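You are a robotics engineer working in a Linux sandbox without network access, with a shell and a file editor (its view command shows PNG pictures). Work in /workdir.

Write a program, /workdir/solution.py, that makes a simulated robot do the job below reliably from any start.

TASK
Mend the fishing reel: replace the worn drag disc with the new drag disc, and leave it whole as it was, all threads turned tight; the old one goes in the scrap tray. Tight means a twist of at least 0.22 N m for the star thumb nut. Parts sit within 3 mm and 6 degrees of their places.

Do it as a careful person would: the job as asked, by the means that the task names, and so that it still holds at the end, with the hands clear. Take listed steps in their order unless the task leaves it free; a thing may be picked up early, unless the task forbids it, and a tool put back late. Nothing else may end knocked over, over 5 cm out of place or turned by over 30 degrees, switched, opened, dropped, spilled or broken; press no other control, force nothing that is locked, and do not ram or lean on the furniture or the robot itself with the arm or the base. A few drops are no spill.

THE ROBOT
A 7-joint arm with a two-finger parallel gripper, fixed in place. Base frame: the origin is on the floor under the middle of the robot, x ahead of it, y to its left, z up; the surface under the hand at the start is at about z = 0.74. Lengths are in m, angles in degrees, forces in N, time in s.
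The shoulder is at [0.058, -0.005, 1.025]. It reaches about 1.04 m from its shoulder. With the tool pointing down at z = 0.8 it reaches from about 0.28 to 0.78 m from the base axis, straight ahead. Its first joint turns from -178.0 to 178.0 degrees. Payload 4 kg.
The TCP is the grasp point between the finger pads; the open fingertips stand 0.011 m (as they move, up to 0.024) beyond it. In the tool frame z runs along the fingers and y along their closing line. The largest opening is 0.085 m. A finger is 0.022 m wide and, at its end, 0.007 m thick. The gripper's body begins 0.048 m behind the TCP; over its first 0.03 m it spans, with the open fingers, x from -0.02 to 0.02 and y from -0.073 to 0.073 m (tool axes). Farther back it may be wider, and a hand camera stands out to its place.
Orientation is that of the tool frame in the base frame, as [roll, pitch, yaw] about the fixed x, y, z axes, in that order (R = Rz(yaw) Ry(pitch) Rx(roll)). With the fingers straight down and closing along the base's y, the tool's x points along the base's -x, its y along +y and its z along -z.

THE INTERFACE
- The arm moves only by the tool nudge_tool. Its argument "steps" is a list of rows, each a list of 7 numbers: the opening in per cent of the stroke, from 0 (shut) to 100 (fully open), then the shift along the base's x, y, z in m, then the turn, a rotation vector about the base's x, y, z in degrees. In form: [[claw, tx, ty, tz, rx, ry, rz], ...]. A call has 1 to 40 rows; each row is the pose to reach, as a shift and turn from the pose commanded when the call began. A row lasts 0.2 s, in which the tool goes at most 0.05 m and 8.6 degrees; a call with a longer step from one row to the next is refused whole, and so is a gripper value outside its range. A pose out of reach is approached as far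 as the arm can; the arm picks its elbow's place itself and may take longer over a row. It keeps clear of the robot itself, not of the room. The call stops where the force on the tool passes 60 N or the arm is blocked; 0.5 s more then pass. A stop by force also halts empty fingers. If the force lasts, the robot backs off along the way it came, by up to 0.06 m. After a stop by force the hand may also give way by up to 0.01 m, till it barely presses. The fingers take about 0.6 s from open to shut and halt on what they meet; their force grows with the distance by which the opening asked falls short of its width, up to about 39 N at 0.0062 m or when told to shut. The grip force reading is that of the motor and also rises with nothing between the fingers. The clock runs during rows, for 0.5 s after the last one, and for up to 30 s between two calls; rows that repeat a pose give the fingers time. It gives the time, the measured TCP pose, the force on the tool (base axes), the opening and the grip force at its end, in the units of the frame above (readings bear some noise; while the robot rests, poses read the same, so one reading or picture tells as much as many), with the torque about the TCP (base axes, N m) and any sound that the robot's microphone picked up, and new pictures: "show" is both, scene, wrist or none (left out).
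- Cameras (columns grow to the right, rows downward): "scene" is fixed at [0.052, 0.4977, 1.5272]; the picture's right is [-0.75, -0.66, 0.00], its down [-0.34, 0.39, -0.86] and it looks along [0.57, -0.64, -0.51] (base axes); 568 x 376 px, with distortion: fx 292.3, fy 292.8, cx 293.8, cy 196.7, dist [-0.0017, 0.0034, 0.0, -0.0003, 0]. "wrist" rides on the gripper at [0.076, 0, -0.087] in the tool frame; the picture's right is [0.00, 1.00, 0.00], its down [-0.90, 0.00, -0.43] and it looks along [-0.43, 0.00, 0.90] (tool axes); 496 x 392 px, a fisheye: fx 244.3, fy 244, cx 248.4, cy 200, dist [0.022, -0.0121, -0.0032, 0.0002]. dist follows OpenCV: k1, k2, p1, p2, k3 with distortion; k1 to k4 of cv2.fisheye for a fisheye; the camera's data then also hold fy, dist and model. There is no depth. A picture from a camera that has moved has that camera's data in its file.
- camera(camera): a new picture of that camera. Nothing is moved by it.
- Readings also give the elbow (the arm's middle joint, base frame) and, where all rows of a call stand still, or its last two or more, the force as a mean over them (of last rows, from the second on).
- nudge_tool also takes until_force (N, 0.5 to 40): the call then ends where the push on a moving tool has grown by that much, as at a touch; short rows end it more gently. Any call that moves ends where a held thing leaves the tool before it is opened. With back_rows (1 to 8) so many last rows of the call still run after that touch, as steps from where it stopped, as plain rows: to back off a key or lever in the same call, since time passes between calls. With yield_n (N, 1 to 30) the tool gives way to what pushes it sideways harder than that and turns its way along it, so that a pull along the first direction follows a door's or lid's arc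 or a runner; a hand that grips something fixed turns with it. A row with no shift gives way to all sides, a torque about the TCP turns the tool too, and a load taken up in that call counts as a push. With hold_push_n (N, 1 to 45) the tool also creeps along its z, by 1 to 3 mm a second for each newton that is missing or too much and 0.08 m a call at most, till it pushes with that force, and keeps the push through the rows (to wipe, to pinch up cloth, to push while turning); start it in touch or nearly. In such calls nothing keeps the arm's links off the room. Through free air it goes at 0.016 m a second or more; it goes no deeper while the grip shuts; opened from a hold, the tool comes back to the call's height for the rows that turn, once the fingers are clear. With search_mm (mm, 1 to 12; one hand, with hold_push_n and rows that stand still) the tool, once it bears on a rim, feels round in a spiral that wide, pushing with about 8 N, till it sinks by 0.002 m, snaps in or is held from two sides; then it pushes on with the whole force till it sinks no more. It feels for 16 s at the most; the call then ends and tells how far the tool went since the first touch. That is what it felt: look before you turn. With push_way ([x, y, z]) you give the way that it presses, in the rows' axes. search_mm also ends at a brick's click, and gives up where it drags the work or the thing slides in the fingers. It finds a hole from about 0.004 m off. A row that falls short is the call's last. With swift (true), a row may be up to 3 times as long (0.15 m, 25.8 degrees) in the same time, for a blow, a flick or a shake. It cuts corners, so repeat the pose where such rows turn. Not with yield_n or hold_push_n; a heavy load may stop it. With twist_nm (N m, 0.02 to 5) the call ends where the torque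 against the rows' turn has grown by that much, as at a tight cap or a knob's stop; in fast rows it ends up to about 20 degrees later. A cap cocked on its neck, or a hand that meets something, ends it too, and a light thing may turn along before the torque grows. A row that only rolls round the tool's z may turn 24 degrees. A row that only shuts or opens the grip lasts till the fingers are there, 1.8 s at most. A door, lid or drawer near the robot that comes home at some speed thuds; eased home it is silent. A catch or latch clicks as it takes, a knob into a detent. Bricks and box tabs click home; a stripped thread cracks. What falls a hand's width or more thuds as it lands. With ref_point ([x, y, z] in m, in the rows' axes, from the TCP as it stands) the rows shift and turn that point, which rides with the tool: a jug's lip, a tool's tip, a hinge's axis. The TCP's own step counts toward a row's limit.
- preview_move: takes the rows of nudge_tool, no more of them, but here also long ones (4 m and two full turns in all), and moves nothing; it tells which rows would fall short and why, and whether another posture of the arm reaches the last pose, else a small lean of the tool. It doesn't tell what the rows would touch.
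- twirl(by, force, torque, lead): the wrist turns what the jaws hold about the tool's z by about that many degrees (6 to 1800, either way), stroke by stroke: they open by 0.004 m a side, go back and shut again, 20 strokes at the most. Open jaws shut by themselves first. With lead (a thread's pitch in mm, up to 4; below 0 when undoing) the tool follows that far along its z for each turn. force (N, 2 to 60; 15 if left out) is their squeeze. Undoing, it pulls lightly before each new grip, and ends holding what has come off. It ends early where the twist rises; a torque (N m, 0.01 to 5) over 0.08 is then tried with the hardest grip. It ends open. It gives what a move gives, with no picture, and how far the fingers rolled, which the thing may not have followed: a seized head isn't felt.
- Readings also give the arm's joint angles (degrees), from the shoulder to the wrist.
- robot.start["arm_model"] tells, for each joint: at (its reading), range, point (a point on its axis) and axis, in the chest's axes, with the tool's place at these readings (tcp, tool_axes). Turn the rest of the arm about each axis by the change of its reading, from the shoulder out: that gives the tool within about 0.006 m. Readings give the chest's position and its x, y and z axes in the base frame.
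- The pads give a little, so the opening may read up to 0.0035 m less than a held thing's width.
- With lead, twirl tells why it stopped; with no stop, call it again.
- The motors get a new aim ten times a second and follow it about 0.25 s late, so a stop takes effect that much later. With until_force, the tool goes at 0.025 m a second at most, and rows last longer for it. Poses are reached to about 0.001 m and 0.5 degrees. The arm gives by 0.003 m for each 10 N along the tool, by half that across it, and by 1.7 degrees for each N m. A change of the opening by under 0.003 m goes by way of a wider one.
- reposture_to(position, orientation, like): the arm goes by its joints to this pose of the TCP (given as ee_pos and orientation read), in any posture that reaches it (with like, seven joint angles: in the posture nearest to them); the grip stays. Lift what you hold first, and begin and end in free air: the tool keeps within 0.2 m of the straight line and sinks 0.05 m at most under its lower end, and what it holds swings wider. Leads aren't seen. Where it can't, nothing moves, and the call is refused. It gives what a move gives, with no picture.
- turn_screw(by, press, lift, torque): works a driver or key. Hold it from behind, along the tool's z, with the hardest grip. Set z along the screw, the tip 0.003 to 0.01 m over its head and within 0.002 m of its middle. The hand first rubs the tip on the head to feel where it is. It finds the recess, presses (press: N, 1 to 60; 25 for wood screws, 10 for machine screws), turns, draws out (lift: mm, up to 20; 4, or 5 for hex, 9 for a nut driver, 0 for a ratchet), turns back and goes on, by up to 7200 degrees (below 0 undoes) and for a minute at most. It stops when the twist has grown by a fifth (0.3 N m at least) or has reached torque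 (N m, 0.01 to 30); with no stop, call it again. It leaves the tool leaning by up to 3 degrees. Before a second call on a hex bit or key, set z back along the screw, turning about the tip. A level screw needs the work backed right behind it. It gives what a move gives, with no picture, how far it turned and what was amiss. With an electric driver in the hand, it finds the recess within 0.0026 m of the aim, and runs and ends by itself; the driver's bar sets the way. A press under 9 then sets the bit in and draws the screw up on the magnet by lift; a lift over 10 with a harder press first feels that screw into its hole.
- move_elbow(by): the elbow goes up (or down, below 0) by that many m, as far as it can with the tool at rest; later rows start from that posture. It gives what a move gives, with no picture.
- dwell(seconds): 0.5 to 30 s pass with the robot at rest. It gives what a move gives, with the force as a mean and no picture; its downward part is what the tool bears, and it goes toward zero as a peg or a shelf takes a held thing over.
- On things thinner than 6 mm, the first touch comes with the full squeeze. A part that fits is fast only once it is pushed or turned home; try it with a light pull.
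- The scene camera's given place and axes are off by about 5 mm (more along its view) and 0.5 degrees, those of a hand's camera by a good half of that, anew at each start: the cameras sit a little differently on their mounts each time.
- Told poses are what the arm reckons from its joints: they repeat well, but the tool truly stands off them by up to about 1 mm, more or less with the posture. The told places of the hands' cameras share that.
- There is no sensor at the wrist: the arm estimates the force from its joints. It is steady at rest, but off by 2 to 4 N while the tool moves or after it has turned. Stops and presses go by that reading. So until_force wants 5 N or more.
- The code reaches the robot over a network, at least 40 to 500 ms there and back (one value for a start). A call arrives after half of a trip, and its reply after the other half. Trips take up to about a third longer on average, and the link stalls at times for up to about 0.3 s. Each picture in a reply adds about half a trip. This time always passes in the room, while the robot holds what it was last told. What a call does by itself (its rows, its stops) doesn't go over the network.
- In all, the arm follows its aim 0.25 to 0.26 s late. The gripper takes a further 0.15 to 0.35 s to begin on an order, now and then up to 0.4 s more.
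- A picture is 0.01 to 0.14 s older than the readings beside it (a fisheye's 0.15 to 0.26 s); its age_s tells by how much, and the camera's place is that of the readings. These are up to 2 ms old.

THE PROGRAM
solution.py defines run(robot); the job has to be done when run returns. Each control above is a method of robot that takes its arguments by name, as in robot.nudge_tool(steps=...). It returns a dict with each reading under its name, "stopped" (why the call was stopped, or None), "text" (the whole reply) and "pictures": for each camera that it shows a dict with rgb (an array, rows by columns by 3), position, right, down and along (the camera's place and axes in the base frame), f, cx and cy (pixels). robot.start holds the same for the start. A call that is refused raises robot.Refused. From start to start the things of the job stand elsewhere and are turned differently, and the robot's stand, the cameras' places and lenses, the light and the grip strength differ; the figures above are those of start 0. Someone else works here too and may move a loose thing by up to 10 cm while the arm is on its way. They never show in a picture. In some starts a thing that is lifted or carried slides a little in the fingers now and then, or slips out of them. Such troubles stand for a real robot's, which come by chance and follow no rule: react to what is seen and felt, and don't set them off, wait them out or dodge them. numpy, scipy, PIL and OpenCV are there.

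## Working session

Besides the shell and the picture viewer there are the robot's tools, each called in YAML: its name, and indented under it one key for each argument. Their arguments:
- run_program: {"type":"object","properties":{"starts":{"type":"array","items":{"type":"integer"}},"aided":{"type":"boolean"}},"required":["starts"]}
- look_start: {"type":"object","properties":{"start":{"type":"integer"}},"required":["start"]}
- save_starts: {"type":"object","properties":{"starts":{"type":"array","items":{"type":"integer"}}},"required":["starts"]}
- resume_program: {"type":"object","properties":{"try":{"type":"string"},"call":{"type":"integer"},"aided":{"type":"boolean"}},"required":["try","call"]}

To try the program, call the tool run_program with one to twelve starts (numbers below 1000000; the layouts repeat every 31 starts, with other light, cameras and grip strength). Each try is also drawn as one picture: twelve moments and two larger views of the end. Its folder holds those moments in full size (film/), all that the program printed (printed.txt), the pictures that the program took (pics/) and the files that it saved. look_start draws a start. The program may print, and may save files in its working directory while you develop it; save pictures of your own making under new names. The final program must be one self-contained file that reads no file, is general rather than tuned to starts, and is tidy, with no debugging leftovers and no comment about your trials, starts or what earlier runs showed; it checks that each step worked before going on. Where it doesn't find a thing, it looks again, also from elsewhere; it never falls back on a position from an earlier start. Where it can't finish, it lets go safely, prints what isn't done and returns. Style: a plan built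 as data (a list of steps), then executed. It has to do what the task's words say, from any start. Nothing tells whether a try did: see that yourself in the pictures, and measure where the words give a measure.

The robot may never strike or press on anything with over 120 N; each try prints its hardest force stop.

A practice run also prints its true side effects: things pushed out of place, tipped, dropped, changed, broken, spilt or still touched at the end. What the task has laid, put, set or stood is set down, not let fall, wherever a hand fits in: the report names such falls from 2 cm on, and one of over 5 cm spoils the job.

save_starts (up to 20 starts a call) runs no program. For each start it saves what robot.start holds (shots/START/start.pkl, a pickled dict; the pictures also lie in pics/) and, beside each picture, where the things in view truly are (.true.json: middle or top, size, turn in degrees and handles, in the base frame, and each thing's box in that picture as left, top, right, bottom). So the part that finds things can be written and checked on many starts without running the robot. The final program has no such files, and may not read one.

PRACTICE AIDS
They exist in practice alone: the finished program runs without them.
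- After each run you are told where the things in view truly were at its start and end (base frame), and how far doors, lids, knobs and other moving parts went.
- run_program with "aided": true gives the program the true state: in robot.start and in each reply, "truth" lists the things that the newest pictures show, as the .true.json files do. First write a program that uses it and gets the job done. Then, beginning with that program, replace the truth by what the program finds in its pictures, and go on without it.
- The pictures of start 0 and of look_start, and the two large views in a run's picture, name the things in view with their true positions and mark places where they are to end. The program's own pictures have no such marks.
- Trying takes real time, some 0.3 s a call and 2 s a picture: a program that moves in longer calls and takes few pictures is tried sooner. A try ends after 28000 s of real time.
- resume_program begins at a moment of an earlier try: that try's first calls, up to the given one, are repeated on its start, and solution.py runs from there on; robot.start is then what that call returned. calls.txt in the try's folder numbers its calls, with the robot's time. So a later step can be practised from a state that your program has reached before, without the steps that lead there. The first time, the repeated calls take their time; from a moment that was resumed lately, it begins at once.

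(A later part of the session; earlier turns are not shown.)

```bash
cd /workdir; for r in 30 23 25; do echo == $r; grep ">feel" runs/022_start$r/log.txt | awk '{printf "%s %s %s Fz%s g%s; ", $1,substr($2,1,3),$5,$12,$16}' ; echo; done; for r in 27; do grep -A200 "DROP worn" runs/022_start$r/log.txt | grep "  #\|best\|close_on\|pick_up \[" | cut -c1-180 | head -30; done
```

```text
== 30
75 set 0.7665] Fz1.6] g0.0158; 176 set 0.7637] Fz2.3] g0.0432; 196 set 0.7705] Fz2.6] g0.0241; 228 set 0.7706] Fz1.8] g0.0364; 290 put 0.8396] Fz0.0] g0.0374; 310 put 0.8501] Fz1.5] g0.0241; 362 put 0.8641] Fz0.7] g0.0432; 564 set 0.7626] Fz0.5] g0.0432; 601 put 0.8642] Fz1.3] g0.0432; 810 set 0.7629] Fz1.4] g0.0432; 845 put 0.8648] Fz0.5] g0.0432; 1054 set 0.7635] Fz1.3] g0.0432; 1090 put 0.8646] Fz2.9] g0.0432; 1300 set 0.7622] Fz1.5] g0.0432; 1331 put 0.8649] Fz-3.2] g0.0432; 1540 set 0.7636] Fz0.1] g0.0432; 
== 23
78 set 0.7664] Fz1.4] g0.0161; 179 set 0.7633] Fz0.1] g0.043; 230 set 0.7699] Fz1.9] g0.0381; 249 put 0.8389] Fz-1.2] g0.0374; 250 put 0.8358] Fz-0.7] g0.0374; 288 set 0.7608] Fz3.2] g0.0374; 343 put 0.8774] Fz2.0] g0.0241; 346 put 0.8505] Fz1.4] g0.0241; 366 put 0.8644] Fz-3.3] g0.043; 561 set 0.7603] Fz-1.7] g0.0157; 597 set 0.7614] Fz2.9] g0.0157; 628 put 0.8823] Fz0.8] g0.0161; 631 put 0.8758] Fz0.4] g0.0161; 632 put 0.8745] Fz1.3] g0.0161; 638 pre 0.8875] Fz11.7] g0.0; 
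== 25
79 set 0.767] Fz2.2] g0.016; 277 set 0.7689] Fz0.5] g0.0364; 296 put 0.8387] Fz0.3] g0.0368; 297 put 0.8359] Fz1.0] g0.0368; 343 put 0.859] Fz-0.8] g0.0241; 346 put 0.8516] Fz1.9] g0.0241; 395 set 0.7622] Fz1.8] g0.0464; 419 put 0.8651] Fz0.8] g0.0432; 533 put 0.8762] Fz1.6] g0.016; 534 put 0.8749] Fz13.7] g0.016; 541 pre 0.8874] Fz10.2] g0.0; 
  #!! DROP worn drag disc 15 -67
206 scrap>pick_up [0.5447, 0.4516, 0.8945] [-179.8, 0.1, 44.8] F [-0.8, -0.1, -1.5] T 0.11 g 0.0492 j 42 57 -2 42 2 81 1 
207 scrap>pick_up [0.5447, 0.4517, 0.8947] [-179.8, 0.1, 45.2] F [-1.1, -0.9, -1.1] T 0.02 g 0.0 j 42 57 -2 42 2 81 2 
  #!! Trouble in the step 'lay the worn drag disc in the scrap tray': the worn drag disc slipped out of the fingers
     best 4272 [596.72 511.6  788.5 ] [0. 0.]
     best 4384 [595.22 511.1  776.17] [ 105.67 -148.57]
  # found worn drag disc at [596.72 511.6  788.5 ] tilt 0 err [ 218.72 -130.4    30.5 ] true tilt 90 dyaw 7
  # grasp worn drag disc [595.81 508.2  809.86 254.96  19.31  -5.19] pitch 20 False 0.016
225 pick_up>pick_up [0.5936, 0.5017, 0.8281] [-179.9, -19.7, 74.8] F [-1.6, -0.8, -0.3] T -0.09 g 0.0531 j 33 59 -12 55 -2 51 38 
226 pick_up>pick_up [0.5958, 0.5085, 0.8102] [-179.8, -20.2, 74.8] F [0.7, 0.3, 0.7] T 0.16 g 0.0531 j 34 61 -12 54 -2 49 38 
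227 pick_up>close_on [0.5959, 0.5085, 0.8101] [-179.9, -20.2, 74.8] F [0.5, 0.6, 0.4] T 0.16 g 0.0 j 34 61 -12 54 -2 49 38 
228 close_on>release [0.5958, 0.5085, 0.8101] [-179.9, -20.2, 74.8] F [0.4, 0.6, 0.5] T 0.17 g 0.0535 j 34 61 -12 54 -2 49 38 
229 close_on>release [0.5946, 0.5016, 0.8294] [-179.9, -20.3, 74.8] F [1.0, 0.5, -0.6] T 0.1 g 0.0535 j 33 59 -12 56 -2 50 38 
  #!! Trouble in the step 'lay the worn drag disc in the scrap tray': the fingers missed the worn drag disc
     best 4042 [597.6  510.35 788.5 ] [0. 0.]
     best 4209 [594.22 511.47 774.33] [-182.    0.]
  # found worn drag disc at [597.6  510.35 788.5 ] tilt 0 err [ 219.6  -131.65   30.5 ] true tilt 90 dyaw 7
  # grasp worn drag disc [597.6  510.59 811.23 269.96  20.    -0.01] pitch 20 False 0.016
238 pick_up>pick_up [0.5974, 0.5039, 0.8296] [-179.9, -20.0, 89.8] F [1.6, 0.2, 0.4] T 0.23 g 0.0531 j 31 63 -17 46 -1 59 53 
239 pick_up>pick_up [0.5979, 0.5106, 0.8111] [-180.0, -20.0, 89.8] F [-0.4, 0.2, -1.7] T 0.01 g 0.0531 j 31 65 -17 46 -1 58 53 
240 pick_up>close_on [0.5981, 0.5108, 0.8116] [-180.0, -20.0, 90.2] F [0.1, 0.2, -1.2] T -0.05 g 0.0 j 31 65 -17 46 -1 58 54 
241 close_on>release [0.5981, 0.5107, 0.8116] [-180.0, -20.0, 90.2] F [0.0, 0.4, -0.6] T 0.03 g 0.0535 j 31 65 -17 46 -1 58 54 
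242 close_on>release [0.5977, 0.5036, 0.8298] [180.0, -20.1, 90.2] F [-1.0, 0.8, -1.6] T -0.05 g 0.0535 j 31 63 -17 47 -1 59 54 
  #!! Trouble in the step 'lay the worn drag disc in the scrap tray': the fingers missed the worn drag disc
     best 4295 [597.22 510.22 788.5 ] [0. 0.]
     best 4458 [594.72 511.6  775.17] [-107.  -147.9]
  # found worn drag disc at [597.22 510.22 788.5 ] tilt 0 err [ 219.22 -131.78   30.5 ] true tilt 90 dyaw 7
  # grasp worn drag disc [597.22 506.71 809.86  89.96  20.    -0.01] pitch -20 False 0.008
251 pick_up>pick_up [0.5971, 0.4998, 0.8283] [179.9, 19.8, -90.0] F [-0.6, -0.1, -0.4] T -0.01 g 0.0452 j 41 62 13 48 -32 62 -113 
252 pick_up>pick_up [0.5974, 0.5073, 0.8099] [179.9, 19.8, -90.0] F [-0.7, 0.0, 0.7] T 0.01 g 0.0452 j 41 64 13 47 -32 61 -113 
```

```bash
cd /workdir; for r in 24 23 25 26 27 30 0 1; do echo == $r; grep "  # found\|#!!\|False\|untwist" runs/022_start$r/log.txt | grep -v "TWIST\|slipped" | tail -n +3| cut -c3-135 | sed 's/Trouble in the step.*: /T: /' | head -34; done
```

```text
== 24
find_reel>untwist [0.4611, 0.0514, 1.1104] [180.0, 0.0, 6.9] F [-0.6, -2.0, -1.2] T 0.02 g 0.0851 j 9 12 2 81 0 87 0 
# found scrap tray at [ 586.51 -260.75  751.  ] tilt 0 err [1.51 0.25 0.  ] true tilt 0 dyaw 1
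# found new drag disc at [476.73  91.02 744.5 ] tilt 0 err [0.73 0.02 0.  ] true tilt 0 dyaw -17
#!! DROP spindle cap 41 50
# found spindle cap at [533.72 -61.41 810.5 ] tilt 0 err [0.72 0.59 1.  ] true tilt 0 dyaw 1
#!! DROP star thumb nut 84 5
# found star thumb nut at [442.18 -42.96 746.  ] tilt 0 err [0.18 0.04 0.  ] true tilt 0 dyaw 1
#!! DROP pressure plate 61 47
# found pressure plate at [440.36 -92.34 746.5 ] tilt 0 err [0.36 0.66 0.  ] true tilt 0 dyaw 2
#!! DROP new drag disc 78 -14
# found new drag disc at [397.17 -27.16 756.17] tilt 33 err [ 0.17 -0.16  2.17] true tilt 34 dyaw 26
# grasp new drag disc [394.97 -31.38 772.78 331.44  14.16  -7.4 ] pitch 30 False 0.016
# found new drag disc at [413.5   66.88 744.5 ] tilt 0 err [ 0.5  -0.13  0.  ] true tilt 0 dyaw 27
#!! DROP star thumb nut 13 28
# found star thumb nut at [ 465.38 -111.95  746.  ] tilt 0 err [0.38 0.05 0.  ] true tilt 0 dyaw 0
#!! The reel is mended, and the worn disc lies in the scrap tray.
#!! cpu 35 calls 525 clock 1030.8
== 23
# found star thumb nut at [ 67.12 486.75 746.  ] tilt 0 err [0.12 0.75 0.  ] true tilt 0 dyaw 0
#!! DROP pressure plate 11 18
# found pressure plate at [218.92 490.69 746.5 ] tilt 180 err [-0.08  0.69  0.  ] true tilt 180 dyaw -13
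# grasp pressure plate [230.89 487.48 765.77 165.    10.35  38.64] pitch 140 False 0.016
# found pressure plate at [296.93 370.6  746.5 ] tilt 180 err [-0.07  0.6   0.  ] true tilt 180 dyaw 10
# grasp pressure plate [303.89 366.58 766.81 150.    20.    34.64] pitch 140 False 0.016
# found pressure plate at [223.88 438.88 746.5 ] tilt 0 err [-0.13 -0.12  0.  ] true tilt 0 dyaw -19
#!! T: the fingers missed the pressure plate
# found pressure plate at [182.   377.88 746.5 ] tilt 0 err [ 0.   -0.12  0.  ] true tilt 0 dyaw -25
# found spindle cap at [254.35 423.18 747.99] tilt 90 err [-0.65  0.18 -0.01] true tilt 86 dyaw -24
# grasp spindle cap [252.27 428.9  767.07 290.   -18.79  -6.84] pitch 70 False 0.016
# found spindle cap at [264.64 251.96 747.5 ] tilt 180 err [-0.36 -0.04 -0.  ] true tilt 180 dyaw 22
# grasp spindle cap [270.08 250.5  767.51 165.    10.35  38.64] pitch 140 False 0.016
# found spindle cap at [140.5  425.25 747.94] tilt 90 err [-0.5   0.25 -0.06] true tilt 90 dyaw 28
# grasp spindle cap [138.5  430.73 767.52 290.   -28.19 -10.26] pitch 60 False 0.016
# found spindle cap at [163.25 470.38 747.5 ] tilt 0 err [ 0.25  0.38 -0.  ] true tilt 0 dyaw 28
#!! The reel is mended, and the worn disc lies in the scrap tray.
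#!! cpu 47 calls 642 clock 1202.4
== 25
#!! DROP star thumb nut 38 34
# found star thumb nut at [501.88 277.55 746.  ] tilt 180 err [ 0.88 -0.45  0.  ] true tilt 180 dyaw 0
#!! DROP pressure plate 42 -39
# found pressure plate at [444.79 417.9  746.5 ] tilt 0 err [ 0.79 -0.1   0.  ] true tilt 0 dyaw 8
#!! DROP worn drag disc 79 -31
# found worn drag disc at [436.37 370.97 744.5 ] tilt 0 err [ 0.37 -0.03  0.  ] true tilt 0 dyaw 17
#!! DROP pressure plate 22 73
# found pressure plate at [574.66 405.48 809.5 ] tilt 0 err [ 0.66 -0.52  1.5 ] true tilt 1 dyaw -11
# grasp star thumb nut [504.99 277.76 765.4  183.76  -1.97  29.94] pitch 150 False 0.016
#!! DROP star thumb nut 26 -55
# found star thumb nut at [444.68 442.85 746.  ] tilt 180 err [ 0.68 -0.15  0.  ] true tilt 180 dyaw 0
# grasp star thumb nut [437.9  442.46 764.53 363.26   2.27 -39.94] pitch 140 False 0.016
# found star thumb nut at [408.37 390.25 746.  ] tilt 0 err [ 0.37 -0.75  0.  ] true tilt 0 dyaw 0
#!! The reel is mended, and the worn disc lies in the scrap tray.
#!! cpu 38 calls 545 clock 1246.5
== 26
#!! DROP spindle cap 58 -6
# found spindle cap at [330.5  251.99 748.  ] tilt 90 err [ 0.5  -1.01 -0.  ] true tilt 90 dyaw 28
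# found star thumb nut at [376.25 345.5  746.  ] tilt 0 err [ 0.25 -0.5   0.  ] true tilt 0 dyaw 1
#!! DROP pressure plate 36 50
# found pressure plate at [489.77 403.08 809.5 ] tilt 0 err [-0.23 -0.92  2.  ] true tilt 2 dyaw 27
#!! DROP worn drag disc 57 53
# found worn drag disc at [540.95 404.67 758.47] tilt 90 err [204.95 263.67   0.47] true tilt 90 dyaw 9
#!! T: there is no room to grip the worn drag disc
# found worn drag disc at [523.56 513.42 768.  ] tilt 28 err [187.56 372.42  10.  ] true tilt 90 dyaw 5
#!! T: there is no room to grip the worn drag disc
# found worn drag disc at [791.56 496.29 744.5 ] tilt 0 err [455.56 355.29 -13.5 ] true tilt 90 dyaw 5
#!! T: there is no room to grip the worn drag disc
# found worn drag disc at [336.7  140.96 758.5 ] tilt 90 err [ 0.7  -0.04  0.5 ] true tilt 90 dyaw 29
# grasp worn drag disc [341.82 126.9  767.14 290.    56.38  20.52] pitch -30 False 0.016
# found worn drag disc at [599.2  291.62 748.5 ] tilt 0 err [-0.8  -1.38  0.  ] true tilt 180 dyaw -30
#!! DROP new drag disc 75 -6
# found new drag disc at [390.16 360.82 744.5 ] tilt 0 err [ -0.84   1.82 -12.  ] true tilt 0 dyaw 1
#!! T: the new drag disc is not where it should be
# found new drag disc at [389.79 360.32 744.5 ] tilt 0 err [ -1.21   1.32 -12.  ] true tilt 0 dyaw 1
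# grasp new drag disc [394.98 363.33 765.   210.11   0.     0.  ] pitch 0.0 False 0.016
# found new drag disc at [311.62 425.5  744.5 ] tilt 0 err [ 0.62 -1.5   0.  ] true tilt 0 dyaw 2
#!! DROP star thumb nut 67 -49
# found star thumb nut at [349.34 401.96 761.59] tilt 90 err [ 0.34 -0.04  0.09] true tilt 90 dyaw -1
# grasp star thumb nut [358.6  391.03 771.93 309.82  38.12  32.36] pitch -40 False 0.016
# found star thumb nut at [375.25 346.62 746.  ] tilt 0 err [ 0.25 -0.38  0.  ] true tilt 0 dyaw -1
# grasp spindle cap [324.5  253.05 767.07 350.    -3.47 -19.7 ] pitch 70 False 0.016
# found spindle cap at [407.75 297.75 747.5 ] tilt 0 err [-0.25 -0.25 -0.  ] true tilt 0 dyaw -22
#!! The reel is mended, and the worn disc lies in the scrap tray.
#!! cpu 74 calls 756 clock 1511.9
== 27
#!! DROP star thumb nut 77 -64
# found star thumb nut at [432.23 531.89 746.  ] tilt 180 err [-0.77 -0.11  0.  ] true tilt 180 dyaw 0
#!! DROP worn drag disc 15 -67
# found worn drag disc at [596.72 511.6  788.5 ] tilt 0 err [ 218.72 -130.4    30.5 ] true tilt 90 dyaw 7
# grasp worn drag disc [595.81 508.2  809.86 254.96  19.31  -5.19] pitch 20 False 0.016
#!! T: the fingers missed the worn drag disc
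# found worn drag disc at [597.6  510.35 788.5 ] tilt 0 err [ 219.6  -131.65   30.5 ] true tilt 90 dyaw 7
# grasp worn drag disc [597.6  510.59 811.23 269.96  20.    -0.01] pitch 20 False 0.016
#!! T: the fingers missed the worn drag disc
# found worn drag disc at [597.22 510.22 788.5 ] tilt 0 err [ 219.22 -131.78   30.5 ] true tilt 90 dyaw 7
# grasp worn drag disc [597.22 506.71 809.86  89.96  20.    -0.01] pitch -20 False 0.008
#!! T: the fingers missed the worn drag disc
# found worn drag disc at [621.22 485.22 788.5 ] tilt 0 err [ 243.22 -156.78   30.5 ] true tilt 90 dyaw 7
# grasp worn drag disc [617.82 484.32 809.86 194.96   5.16 -19.32] pitch 20 False 0.016
#!! T: the fingers missed the worn drag disc
# found worn drag disc at [608.85 502.47 801.67] tilt 38 err [ 230.85 -139.53   43.67] true tilt 90 dyaw 17
# grasp worn drag disc [606.94 504.57 819.18 223.78   2.21 -15.67] pitch 50 False 0.016
#!! T: the fingers missed the worn drag disc
#!! Not done: lay the worn drag disc in the scrap tray; put the new drag disc on; put the pressure plate back; put the star thumb nut
#!! cpu 27 calls 289 clock 522.6
== 30
# found star thumb nut at [-65.13 547.12 746.  ] tilt 0 err [-1.13 -0.88  0.  ] true tilt 0 dyaw 0
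#!! DROP worn drag disc 35 -25
# found worn drag disc at [ 60.71 572.75 816.5 ] tilt 42 err [-1.29 -2.25 -1.  ] true tilt 43 dyaw -29
# grasp worn drag disc [ 47.14 579.55 833.11 348.4  -19.   -37.94] pitch 0.0 False 0.008
# found worn drag disc at [258.99 568.97 748.5 ] tilt 0 err [-1.01  0.97  0.  ] true tilt 0 dyaw -14
#!! DROP new drag disc 20 -75
# found new drag disc at [-20.15 595.07 744.5 ] tilt 0 err [-0.15  0.07 -2.5 ] true tilt 8 dyaw -12
#!! DROP star thumb nut 57 50
# found star thumb nut at [214.61 476.44 746.  ] tilt 0 err [-1.39  0.44  0.  ] true tilt 0 dyaw -1
# found star thumb nut at [110.62 467.   746.  ] tilt 0 err [-1.38 -0.    0.  ] true tilt 0 dyaw 0
#!! T: the nut did not become tight
# found star thumb nut at [110.87 467.12 746.  ] tilt 0 err [-1.13  0.12  0.  ] true tilt 0 dyaw 0
# found star thumb nut at [111.   467.75 746.  ] tilt 0 err [-1.   -0.25  0.  ] true tilt 0 dyaw 0
#!! T: the nut did not become tight
# found star thumb nut at [111.12 467.75 746.  ] tilt 0 err [-0.88 -0.25  0.  ] true tilt 0 dyaw 0
# found star thumb nut at [110.62 467.5  746.  ] tilt 0 err [-1.38  0.5   0.  ] true tilt 0 dyaw 0
#!! T: the nut did not become tight
# found star thumb nut at [110.87 467.5  746.  ] tilt 0 err [-1.13  0.5   0.  ] true tilt 0 dyaw 0
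# found star thumb nut at [111.   467.25 746.  ] tilt 0 err [-1.    0.25  0.  ] true tilt 0 dyaw 0
#!! T: the nut did not become tight
# found star thumb nut at [111.12 467.25 746.  ] tilt 0 err [-0.88  0.25  0.  ] true tilt 0 dyaw -1
# found star thumb nut at [111.37 466.62 746.  ] tilt 0 err [-0.63 -0.38  0.  ] true tilt 0 dyaw 0
#!! T: the nut did not become tight
#!! Not done: put the star thumb nut back and turn it tight; put the spindle cap back and press it home; take the hand away
#!! cpu 69 calls 1551 clock 3361.8
== 0
#!! DROP spindle cap 14 48
# found spindle cap at [601.36 -90.26 852.5 ] tilt 0 err [ 0.36 -0.26 -0.  ] true tilt 0 dyaw 0
# grasp spindle cap [597.12 -94.51 871.5   45.     0.     0.  ] pitch 0.0 False 0.016
# found spindle cap at [466.5  -81.12 747.5 ] tilt 0 err [ 0.5   0.88 -0.  ] true tilt 0 dyaw 0
#!! DROP star thumb nut 13 9
# found star thumb nut at [ 595.5  -123.19  809.  ] tilt 0 err [ 0.5  -0.19  1.  ] true tilt 0 dyaw 0
#!! DROP worn drag disc 52 -59
# found worn drag disc at [616.46 -15.52 758.84] tilt 77 err [164.46 -66.52   8.34] true tilt 159 dyaw 4
# grasp worn drag disc [613.8   -4.17 778.36 256.41  -9.98 -12.67] pitch 70 False 0.016
#!! T: the fingers missed the worn drag disc
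# found worn drag disc at [452.84  50.6  752.5 ] tilt 24 err [ 0.84 -0.4   2.  ] true tilt 159 dyaw -27
# grasp worn drag disc [447.27  53.59 771.15 212.35 -15.38  -6.55] pitch -20 False 0.016
# found worn drag disc at [ 621.77 -279.06  748.5 ] tilt 0 err [-0.23 -0.06  0.  ] true tilt 180 dyaw 26
#!! DROP new drag disc 65 39
# found new drag disc at [ 574.64 -322.85  758.5 ] tilt 90 err [0.64 1.15 0.5 ] true tilt 90 dyaw 26
# grasp new drag disc [ 570.11 -328.13  778.18  181.32   14.85   10.11] pitch 80 False 0.016
# found new drag disc at [549.88  64.25 744.5 ] tilt 0 err [0.88 0.25 0.  ] true tilt 180 dyaw -15
# found new drag disc at [545.3    5.58 744.5 ] tilt 0 err [ 1.3  -0.42  0.  ] true tilt 180 dyaw 18
#!! DROP star thumb nut 29 -39
# found star thumb nut at [382.5  251.18 746.  ] tilt 0 err [1.5  0.18 0.  ] true tilt 0 dyaw 0
#!! DROP spindle cap 62 -50
# found spindle cap at [676.09 125.31 747.5 ] tilt 0 err [ 1.09  0.31 -0.  ] true tilt 0 dyaw 20
# found spindle cap at [485.25 -81.62 747.5 ] tilt 180 err [ 0.25  0.38 -0.  ] true tilt 180 dyaw -5
#!! T: the spindle cap did not go on the spindle
# found spindle cap at [485.5  -81.38 747.5 ] tilt 180 err [ 0.5   0.63 -0.  ] true tilt 180 dyaw -5
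# grasp spindle cap [482.92 -91.02 766.47  75.    38.64 -10.35] pitch 140 False 0.016
# found spindle cap at [452.  -85.5 748. ] tilt 90 err [-0.  -0.5 -0. ] true tilt 90 dyaw -26
# grasp spindle cap [453.39 -77.6  765.89  80.   -49.24   8.68] pitch -40 False 0.016
# found spindle cap at [466.   -80.62 747.5 ] tilt 0 err [-0.    0.38 -0.  ] true tilt 0 dyaw -27
#!! The reel is mended, and the worn disc lies in the scrap tray.
#!! cpu 72 calls 870 clock 1594.7
== 1
#!! DROP spindle cap 18 39
# found spindle cap at [483.88 426.54 833.76] tilt 45 err [ -2.12  -0.46 -18.74] true tilt 0 dyaw -5
#!! T: there is no room to grip the spindle cap
# found spindle cap at [483.13 426.92 833.75] tilt 45 err [ -2.87  -0.08 -18.75] true tilt 0 dyaw -15
#!! T: there is no room to grip the spindle cap
# found spindle cap at [483.63 426.04 831.5 ] tilt 0 err [ -2.37  -0.96 -21.  ] true tilt 0 dyaw 15
#!! T: there is no room to grip the spindle cap
# found spindle cap at [484.13 427.42 854.  ] tilt 8 err [-1.87  0.42  1.5 ] true tilt 0 dyaw 16
# grasp spindle cap [486.34 426.21 872.83  91.26   3.67   6.69] pitch 0.0 False 0.016
# found spindle cap at [374.12 351.38 747.5 ] tilt 0 err [-0.88  0.38 -0.  ] true tilt 0 dyaw 15
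#!! DROP star thumb nut 22 4
# found star thumb nut at [438.26 351.48 746.  ] tilt 0 err [-0.74  0.48  0.  ] true tilt 0 dyaw 0
#!! DROP new drag disc 11 67
# found new drag disc at [512.85 390.23 787.33] tilt 89 err [-1.15  0.23  4.33] true tilt 90 dyaw 30
# grasp new drag disc [513.35 389.22 808.18 296.57 -17.39  -8.7 ] pitch 70 False 0.016
# found new drag disc at [442.87 266.38 744.5 ] tilt 0 err [-1.13  0.37  0.  ] true tilt 0 dyaw 30
# grasp star thumb nut [439.23 353.34 766.37  75.83 -19.39   4.9 ] pitch 20 False 0.016
# found star thumb nut at [437.   287.13 746.  ] tilt 0 err [-1.    0.13  0.  ] true tilt 0 dyaw 0
#!! The reel is mended, and the worn disc lies in the scrap tray.
#!! cpu 52 calls 556 clock 1112.2
```

```bash
cd /workdir && wc -l src/*.py && cat src/a_geometry.py src/b_things.py
```

```text
  116 src/a_geometry.py
   96 src/b_things.py
  232 src/c_vision.py
  223 src/d_arm.py
  642 src/e_mender.py
 1309 total
"""Mend the fishing reel: replace its worn drag disc with the new one.

The job is the list PLAN at the end of this file. Every step checks its own
result, and is tried again from what is then seen and felt if that check fails.
Lengths are in metres and angles in degrees, in the base frame.
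"""
from contextlib import suppress
from dataclasses import dataclass, replace
from functools import cache
from itertools import product

import cv2
import numpy as np
from scipy.optimize import least_squares
from scipy.spatial.transform import Rotation

TABLE = 0.74        # height of the table top
CARRY = 0.895       # TCP height at which a held part clears the reel
OVERHEAD = 1.08     # TCP height at which the hand clears all on the table
UP = np.array([0.0, 0.0, 1.0])


class Mishap(Exception):
    """A step did not work this time."""


# ---------------------------------------------------------------- geometry

def wrap(angle, period=360.0):
    return (angle + period / 2) % period - period / 2


def bearing(vector):
    return np.degrees(np.arctan2(vector[1], vector[0]))


def along(yaw):
    return np.array([np.cos(np.radians(yaw)), np.sin(np.radians(yaw)), 0.0])


def apart(a, b):
    """Distance as seen from above."""
    return np.linalg.norm((np.asarray(a) - b)[..., :2], axis=-1)


def turn(x, y, z):
    """The matrix of a rotation vector."""
    return cv2.Rodrigues(np.radians([x, y, z]))[0]


def lattice(centre, z, half, cell):
    """A level square of points: x grows along a row and y from row to row."""
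    steps = np.arange(-round(half / cell), round(half / cell) + 1) * cell
    x, y = np.meshgrid(centre[0] + steps, centre[1] + steps)
    return np.dstack([x, y, np.full_like(x, z)])


def round_kernel(radius):
    size = 2 * round(radius) + 1
    return cv2.getStructuringElement(cv2.MORPH_ELLIPSE, (size, size))


def drum(radius, foot, top, x=0.0, sides=20):
    """The corners of an upright cylinder."""
    return np.array([radius * along(360 * k / sides) + [x, 0, z]
                     for k in range(sides) for z in (foot, top)])


def block(xs, ys, zs):
    """The points of a box, from the values that x, y and z take."""
    return np.array(list(product(xs, ys, zs)))


class Pose:
    """A place, a turn about the upright, and then a lean about a level axis."""

    def __init__(self, place, yaw=0.0, lean=(0.0, 0.0)):
        self.place = np.array(place, float)
        self.yaw = float(yaw)
        self.lean = np.array(lean, float)
        self.axes = turn(*self.lean, 0.0) @ turn(0.0, 0.0, self.yaw)

    @classmethod
    def from_numbers(cls, numbers):
        return cls(numbers[:3], numbers[3], numbers[4:])

    @classmethod
    def from_axes(cls, place, axes, yaw_near):
        tilt = np.degrees(np.arccos(np.clip(axes[2, 2], -1, 1)))
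        lean = tilt * along(bearing(axes[:, 2]) + 90)
        yaw = bearing(turn(*-lean) @ axes[:, 0])
        return cls(place, yaw_near + wrap(yaw - yaw_near), lean[:2])

    @property
    def numbers(self):
        return np.array([*self.place, self.yaw, *self.lean])

    @property
    def tilt(self):
        return abs(wrap(np.linalg.norm(self.lean)))

    def spread(self, points):
        """Points given in this pose's frame, in the base frame."""
        return np.asarray(points) @ self.axes.T + self.place

    def shifted(self, by):
        return Pose(self.place + by, self.yaw, self.lean)

    def at_height(self, z):
        return self.shifted((z - self.place[2]) * UP)

    def turned_over(self):
        lean = (np.linalg.norm(self.lean) - 180) * along(bearing(self.lean))
        return Pose(self.place, self.yaw, lean[:2])


# -------------------------------------------------------------- the things

# A colour is a range of log(red / green), of log(green / blue) and of
# log(green), each counted from the value that the table has in that picture.
TABLE_BLUE = ((-0.25, 0.13), (-0.20, 0.13), (-1.20, 9.0))
SPOOL_BLUE = ((-9.0, -0.20), (-9.0, -0.20), (-9.0, 9.0))
BROWN = ((0.45, 0.95), (0.42, 0.95), (-0.75, 0.25))
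RED = ((0.78, 9.0), (-0.15, 0.72), (-9.0, 9.0))
BRASS = ((0.28, 1.05), (0.82, 9.0), (-9.0, 9.0))
SILVER = ((0.10, 0.50), (0.10, 0.52), (-0.60, 9.0))
TAN = ((0.22, 0.80), (0.38, 1.05), (0.0, 9.0))
SOOT = ((0.12, 0.80), (0.10, 0.85), (-9.0, -0.35))

# The fixed parts of the reel, from the table under its spindle, with x toward
# the line guide.
BOARD = block((-0.066, 0.098), (-0.066, 0.066), (0.0, 0.020))
BRACKETS = tuple(block((-0.012, 0.012), (side * 0.066, side * 0.089), (0.0, 0.006))
                 for side in (-1, 1))
GUIDE = block((0.060, 0.083), (-0.034, 0.034), (0.020, 0.044))
FRAME = drum(0.058, 0.020, 0.036)
SPOOL = drum(0.050, 0.036, 0.063)
KNOBS = tuple(drum(0.008, 0.063, 0.084, x) for x in (-0.039, 0.039))
HUB = drum(0.012, 0.063, 0.071)
SPINDLE = drum(0.004, 0.071, 0.117)
REEL = ((BRACKETS, SILVER), ((BOARD,), BROWN), ((FRAME,), SOOT), ((GUIDE,), SILVER),
        ((SPOOL,), SPOOL_BLUE), ((*KNOBS, HUB, SPINDLE), SILVER))
REEL_MARKS = (
    (SILVER, block((-0.039, 0.039), (0.0,), (0.084,))),
    (SPOOL_BLUE, block((-0.017, 0.017), (-0.040, 0.040), (0.063,))),
    (BROWN, block((-0.057, 0.065, 0.088), (-0.056, 0.056), (0.020,))),
)
DOTS = np.array([0.036 * along(a) + 0.063 * UP for a in (-135, -90, -45, 45, 90, 135)])
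DOT_RADIUS = 0.0048
SPOOL_TOP = TABLE + 0.063
THREAD_START = TABLE + 0.100    # the nut's foot before it has caught the thread
PITCH = 0.0012
TRAY_FLOOR = TABLE + 0.004


@dataclass(frozen=True, eq=False)
class Thing:
    name: str
    colour: tuple
    solids: tuple               # convex pieces, about the middle of the thing
    rests: tuple = (0,)         # the tilts, as far as they differ, at which it can lie
    seat: float = 0.0           # height of its foot in the whole reel
    width: float = 0.0          # between the fingers
    hold: float = 0.0           # height of the TCP over its foot when it is held
    is_round: bool = True

    @property
    def corners(self):
        return np.vstack(self.solids)

    @property
    def radius(self):
        return apart(self.corners, 0.0).max()

    @property
    def height(self):
        return 2 * self.corners[:, 2].max()

    @property
    def girth(self):
        """How far over its middle it is widest."""
        return self.corners[apart(self.corners, 0.0) > 0.9 * self.radius, 2].mean()

    def foot(self, pose):
        return pose.spread(self.corners)[:, 2].min()

    def resting(self, pose, level):
        """This pose, raised or lowered till the thing's lowest point is at a level."""
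        return pose.shifted((level - self.foot(pose)) * UP)


WASHER = (drum(0.0185, -0.0045, 0.0045),)
FLANGED_HUB = (drum(0.0185, -0.0065, -0.0025), drum(0.0118, -0.0025, 0.0065))
STAR = (drum(0.010, -0.006, 0.006),
        *(block((-0.023, 0.023), (-0.0027, 0.0027), (-0.002, 0.006)) @ turn(0.0, 0.0, angle)
          for angle in (0.0, 60.0, 120.0)))
THIMBLE = (np.vstack([drum(0.008, -0.0075, 0.0058), drum(0.0063, 0.0058, 0.0075)]),)
CAP = Thing("spindle cap", RED, THIMBLE, rests=(0, 90, 135, 180),
            seat=TABLE + 0.109, width=0.016, hold=0.0265)
NUT = Thing("star thumb nut", BRASS, STAR, rests=(0, 90, 180),
            seat=TABLE + 0.093, width=0.0435, hold=0.024, is_round=False)
PLATE = Thing("pressure plate", SILVER, FLANGED_HUB, rests=(0, 127, 180),
              seat=TABLE + 0.080, width=0.024, hold=0.030)
WORN_DISC = Thing("worn drag disc", SOOT, WASHER, rests=(0, 90),
                  seat=TABLE + 0.071, width=0.0372, hold=0.025)
NEW_DISC = Thing("new drag disc", TAN, WASHER, rests=(0, 90),
                 seat=TABLE + 0.071, width=0.0372, hold=0.025)
TRAY = Thing("scrap tray", RED, (block((-0.0575, 0.0575), (-0.045, 0.045), (-0.011, 0.011)),),
             is_round=False)
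TRAY_INSIDE = block((-0.053, 0.053), (-0.0405, 0.0405), (-0.007,))
```

```bash
cd /workdir && cat src/c_vision.py
```

```text
# ------------------------------------------------------------------ vision

class Lens:
    """A camera's geometry, corrected by a shift, a turn and a zoom of its mount."""

    def __init__(self, picture, mount):
        axes = np.array([picture["right"], picture["down"], picture["along"]])
        self.picture = picture
        self.eye = picture["position"] + mount[:3] @ axes
        self.axes = turn(*mount[3:6]) @ axes
        self.focal = np.array([picture["f"], picture.get("fy", picture["f"])]) * (1 + mount[6])
        self.centre = np.array([picture["cx"], picture["cy"]])

    def project(self, points):
        seen = (points - self.eye) @ self.axes.T
        off_axis = np.hypot(seen[..., 0], seen[..., 1]) + 1e-12
        if self.picture.get("model") == "fisheye":
            angle = np.arctan2(off_axis, seen[..., 2])
            k1, k2, k3, k4 = self.picture["dist"]
            a2 = np.minimum(angle * angle, 1.7)
            spread = angle * (1 + a2 * (k1 + a2 * (k2 + a2 * (k3 + a2 * k4))))
        else:
            spread = off_axis / np.maximum(seen[..., 2], 1e-3)
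        return seen[..., :2] * (spread / off_axis)[..., None] * self.focal + self.centre

    def sample(self, image, points):
        """What an image shows at a lattice of points; zero outside it."""
        return cv2.remap(image, self.project(points).astype(np.float32), None, cv2.INTER_LINEAR)


class View(Lens):
    """A picture. From the row `hand_row` down, the hand may hide the table."""

    def __init__(self, picture, mount, hand_row):
        super().__init__(picture, mount)
        self.hand_row = hand_row
        self.rgb = picture["rgb"].astype(np.float32)
        red, green, blue = cv2.split(np.log(cv2.GaussianBlur(self.rgb, (0, 0), 0.7) + 8))
        tones = np.dstack([red - green, green - blue, green])
        bluish = (abs(blue - red - 0.65) < 0.35) & (abs(green - 4.5) < 0.75)
        self.tones = tones - np.median(tones[bluish] if bluish.any() else tones[0], axis=0)

    def match(self, colour):
        """Per pixel: 1 for this colour, 0.3 for its hue alone, -1 for others, 0 if hidden."""
        low, high = np.array(colour, np.float32).T
        inside = np.minimum(self.tones - low, high - self.tones) / 0.08
        evidence = np.clip(inside, np.float32([-1, -1, 0.3]), 1).min(axis=2)
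        evidence[self.hand_row:] = 0
        return evidence


def fill_hull(image, pixels, value):
    hull = cv2.convexHull(np.round(16 * np.clip(pixels, -2000, 2000)).astype(np.int32))
    cv2.fillConvexPoly(image, hull, value, shift=4)


def peaks(score, spacing, least):
    """Rows and columns of the local maxima of a map, the highest first."""
    found = np.argwhere((score == cv2.dilate(score, round_kernel(spacing))) & (score > least))
    return sorted(map(tuple, found), key=lambda cell: -score[cell])


def reel_hints(view):
    """Places where a picture shows the spool's blue together with the board's brown."""
    cell = 0.005
    points = lattice((0.3, 0.0), TABLE + 0.05, 0.9, cell)

    def share(colour, blur):
        seen = (view.sample(view.match(colour), points) > 0.35).astype(np.float32)
        return cv2.GaussianBlur(seen, (0, 0), blur / cell)

    in_reach = abs(apart(points, 0.0) - 0.58) < 0.3
    score = share(SPOOL_BLUE, 0.03) * np.minimum(share(BROWN, 0.05), 0.05) * in_reach
    return [points[cell] for cell in peaks(score, 20, 0.002)[:2]]


def recognise_reel(view, near):
    """The reel's rough pose from the colours of its knobs, spool and board, or None."""
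    cell, half = 0.002, 0.24
    layers = []
    for colour, marks in REEL_MARKS:
        seen = view.sample(view.match(colour), lattice(near, TABLE + marks[0, 2], half, cell))
        layers.append((cv2.GaussianBlur(np.maximum(seen, 0), (0, 0), 0.003 / cell), marks))
    points = lattice(near, TABLE, half, cell).reshape(-1, 3)
    best, reel = 0.25, None
    for yaw in np.arange(0.0, 360.0, 3.0):
        score = 1.0
        for layer, marks in layers:
            offsets = np.round(Pose((0, 0, 0), yaw).spread(marks) / cell).astype(int)
            score *= np.mean([np.roll(layer, (-y, -x), (0, 1)) for x, y, _ in offsets], axis=0)
        if score.max() > best:
            best, reel = score.max(), Pose(points[score.argmax()], yaw)
    return reel


def find_dots(view, reel, within):
    """The spool's dots that are seen whole: their places, and those in the reel's frame."""
    cell = 0.0005
    points = lattice(reel.place, SPOOL_TOP, 0.06, cell)
    red, _, blue = cv2.split(view.sample(view.rgb, points))
    shade = np.sqrt(np.maximum(blue - red, 0) + 10)
    on_spool = (view.sample(view.match(SPOOL_BLUE), points) > 0).astype(np.float32)
    radii = apart(lattice((0, 0), 0, 0.007, cell), 0.0)
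    window, rim = radii < 0.007, abs(radii - 0.0065) < 0.0005
    dot = np.clip((radii - DOT_RADIUS) / 0.0015, -0.5, 0.5)
    dot = window * (dot - dot[window].mean()) / dot[window].std()

    def mean(image, weights):
        return cv2.filter2D(image, -1, weights / np.count_nonzero(weights))

    def summit(before, at, after):
        return cell * (before - after) / (2 * min(before - 2 * at + after, -1e-6))

    variance = mean(shade ** 2, window) - mean(shade, window) ** 2
    likeness = mean(shade, dot) / np.sqrt(np.maximum(variance, 0.1))
    whole = mean(on_spool, rim) > 0.9
    dots = np.array([
        points[i, j] + [summit(*likeness[i, j - 1:j + 2]), summit(*likeness[i - 1:i + 2, j]), 0]
        for i, j in peaks(np.pad(likeness[1:-1, 1:-1], 1), 7, 0.72) if whole[i, j]
    ]).reshape(-1, 3)
    gaps = apart(dots[:, None], reel.spread(DOTS))
    near = gaps.min(axis=1) < within
    return dots[near], DOTS[gaps.argmin(axis=1)[near]]


def calibrate(views, reel):
    """The camera's mount and the reel's pose that explain the dots in all views."""
    sights = []
    for view in views:
        dots, own = find_dots(view, reel, 0.013)
        sights.append((view.picture, view.project(dots), own))
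    if sum(len(own) >= 3 for _, _, own in sights) < len(views) - 2:
        raise Mishap("too few of the spool's dots were seen")
    doubt = np.array([0.003] * 3 + [0.3] * 3 + [0.002] + [0.01] * 2 + [5.0])

    def unpack(values):
        return values[:7], Pose(reel.place + [*values[7:9], 0], reel.yaw + values[9])

    def errors(values):
        mount, pose = unpack(values)
        pixels = [Lens(picture, mount).project(pose.spread(own)) - seen
                  for picture, seen, own in sights]
        return np.r_[np.vstack(pixels).ravel() / 0.25, values / doubt]

    best = least_squares(errors, np.zeros(10), x_scale=doubt, loss="soft_l1")
    if np.median(abs(best.fun)) > 3:
        raise Mishap("the views of the reel disagree")
    return unpack(best.x)


def bore_darkness(view, cap):
    """By how much the middle of the cap's foot is darker than every side of its rim."""
    red = np.log(view.rgb[..., 0] + 8)
    middles = lattice((0, 0), -CAP.height / 2, 0.0015, 0.0005).reshape(-1, 1, 3)
    inner, outer = (view.sample(red, cap.spread(middles + drum(radius, 0.0, 0.0)))
                    for radius in (0.001, 0.005))
    return (np.percentile(outer, 25, axis=1) - inner.mean(axis=1)).max()


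def hub_step(views, nut):
    """How far the top of the nut's hub stands over that of its arms."""
    def height(inner, outer):
        def agreement(z):
            points = lattice(nut.place, z, outer, 0.0005)
            ring = (apart(points, nut.place) >= inner) & (apart(points, nut.place) < outer)
            return np.corrcoef([view.sample(view.rgb, points)[ring] @ [1, 0, -1]
                                for view in views]).sum()
        return max(nut.place[2] + np.arange(-0.004, 0.012, 0.0002), key=agreement)

    return height(0.0, 0.008) - height(0.012, 0.027)


class Outline:
    """Fits the outline of a thing to the evidence for its colour in some views."""
    SIZE = 160
    STRIDES = np.diag([0.003, 0.003, 0.004, 12.0, 16.0, 16.0])
    SLIDE, RISE, TUMBLE = (0, 1), (0, 1, 2), (0, 1, 2, 4, 5)

    def __init__(self, thing, sights, near):
        self.thing = thing
        self.views = [view for view, _ in sights]
        self.splits = np.cumsum([len(solid) for solid in thing.solids])[:-1]
        self.patches = []
        per_metre = self.SIZE / (2 * thing.radius + 0.045)
        self.fringe = round_kernel(0.006 * per_metre)
        for view, evidence in sights:
            zoom = per_metre * np.linalg.norm(near - view.eye) / view.focal[0]
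            shift = self.SIZE / 2 - zoom * view.project(near)
            patch = cv2.warpAffine(evidence, np.c_[zoom * np.eye(2), shift], (self.SIZE,) * 2)
            patch = cv2.GaussianBlur(patch, (0, 0), 0.0012 * per_metre)
            self.patches.append((view, zoom, shift, patch))

    def shapes(self, pose):
        corners = pose.spread(self.thing.corners)
        for view, zoom, shift, patch in self.patches:
            shape = np.zeros(patch.shape, np.float32)
            for pixels in np.split(view.project(corners) * zoom + shift, self.splits):
                fill_hull(shape, pixels, 1)
            yield shape, patch

    def score(self, pose):
        return sum((shape * patch).sum() for shape, patch in self.shapes(pose))

    def overlap(self, pose):
        """From 0 to 1: how well the outline and the patch of colour agree."""
        both = either = sure = 0
        for shape, patch in self.shapes(pose):
            both += shape[patch > 0].sum()
            sure += shape[patch > 0.4].sum()
            either += (shape * np.clip(-3 * patch, 0.4, 1))[patch <= 0].sum()
            either += (cv2.dilate(shape, self.fringe) - shape)[patch > 0.4].sum()
        return min(both, 2 * sure) / max(both + either, 1)

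    def fit(self, pose, freedom):
        """Climb from a pose to the best one, changing only some of its numbers."""
        strides = self.STRIDES[[*freedom] if self.thing.is_round else [*freedom, 3]]
        best = self.score(pose)
        for scale in (1, 1 / 2, 1 / 4, 1 / 8, 1 / 24):
            improved = True
            while improved:
                improved = False
                for stride in np.vstack([strides, -strides]):
                    trial = Pose.from_numbers(pose.numbers + scale * stride)
                    score = self.score(trial)
                    if score > best:
                        pose, best, improved = trial, score, True
        return pose

    def best(self, poses, freedom):
        return max((self.fit(pose, freedom) for pose in poses), key=self.score)
```

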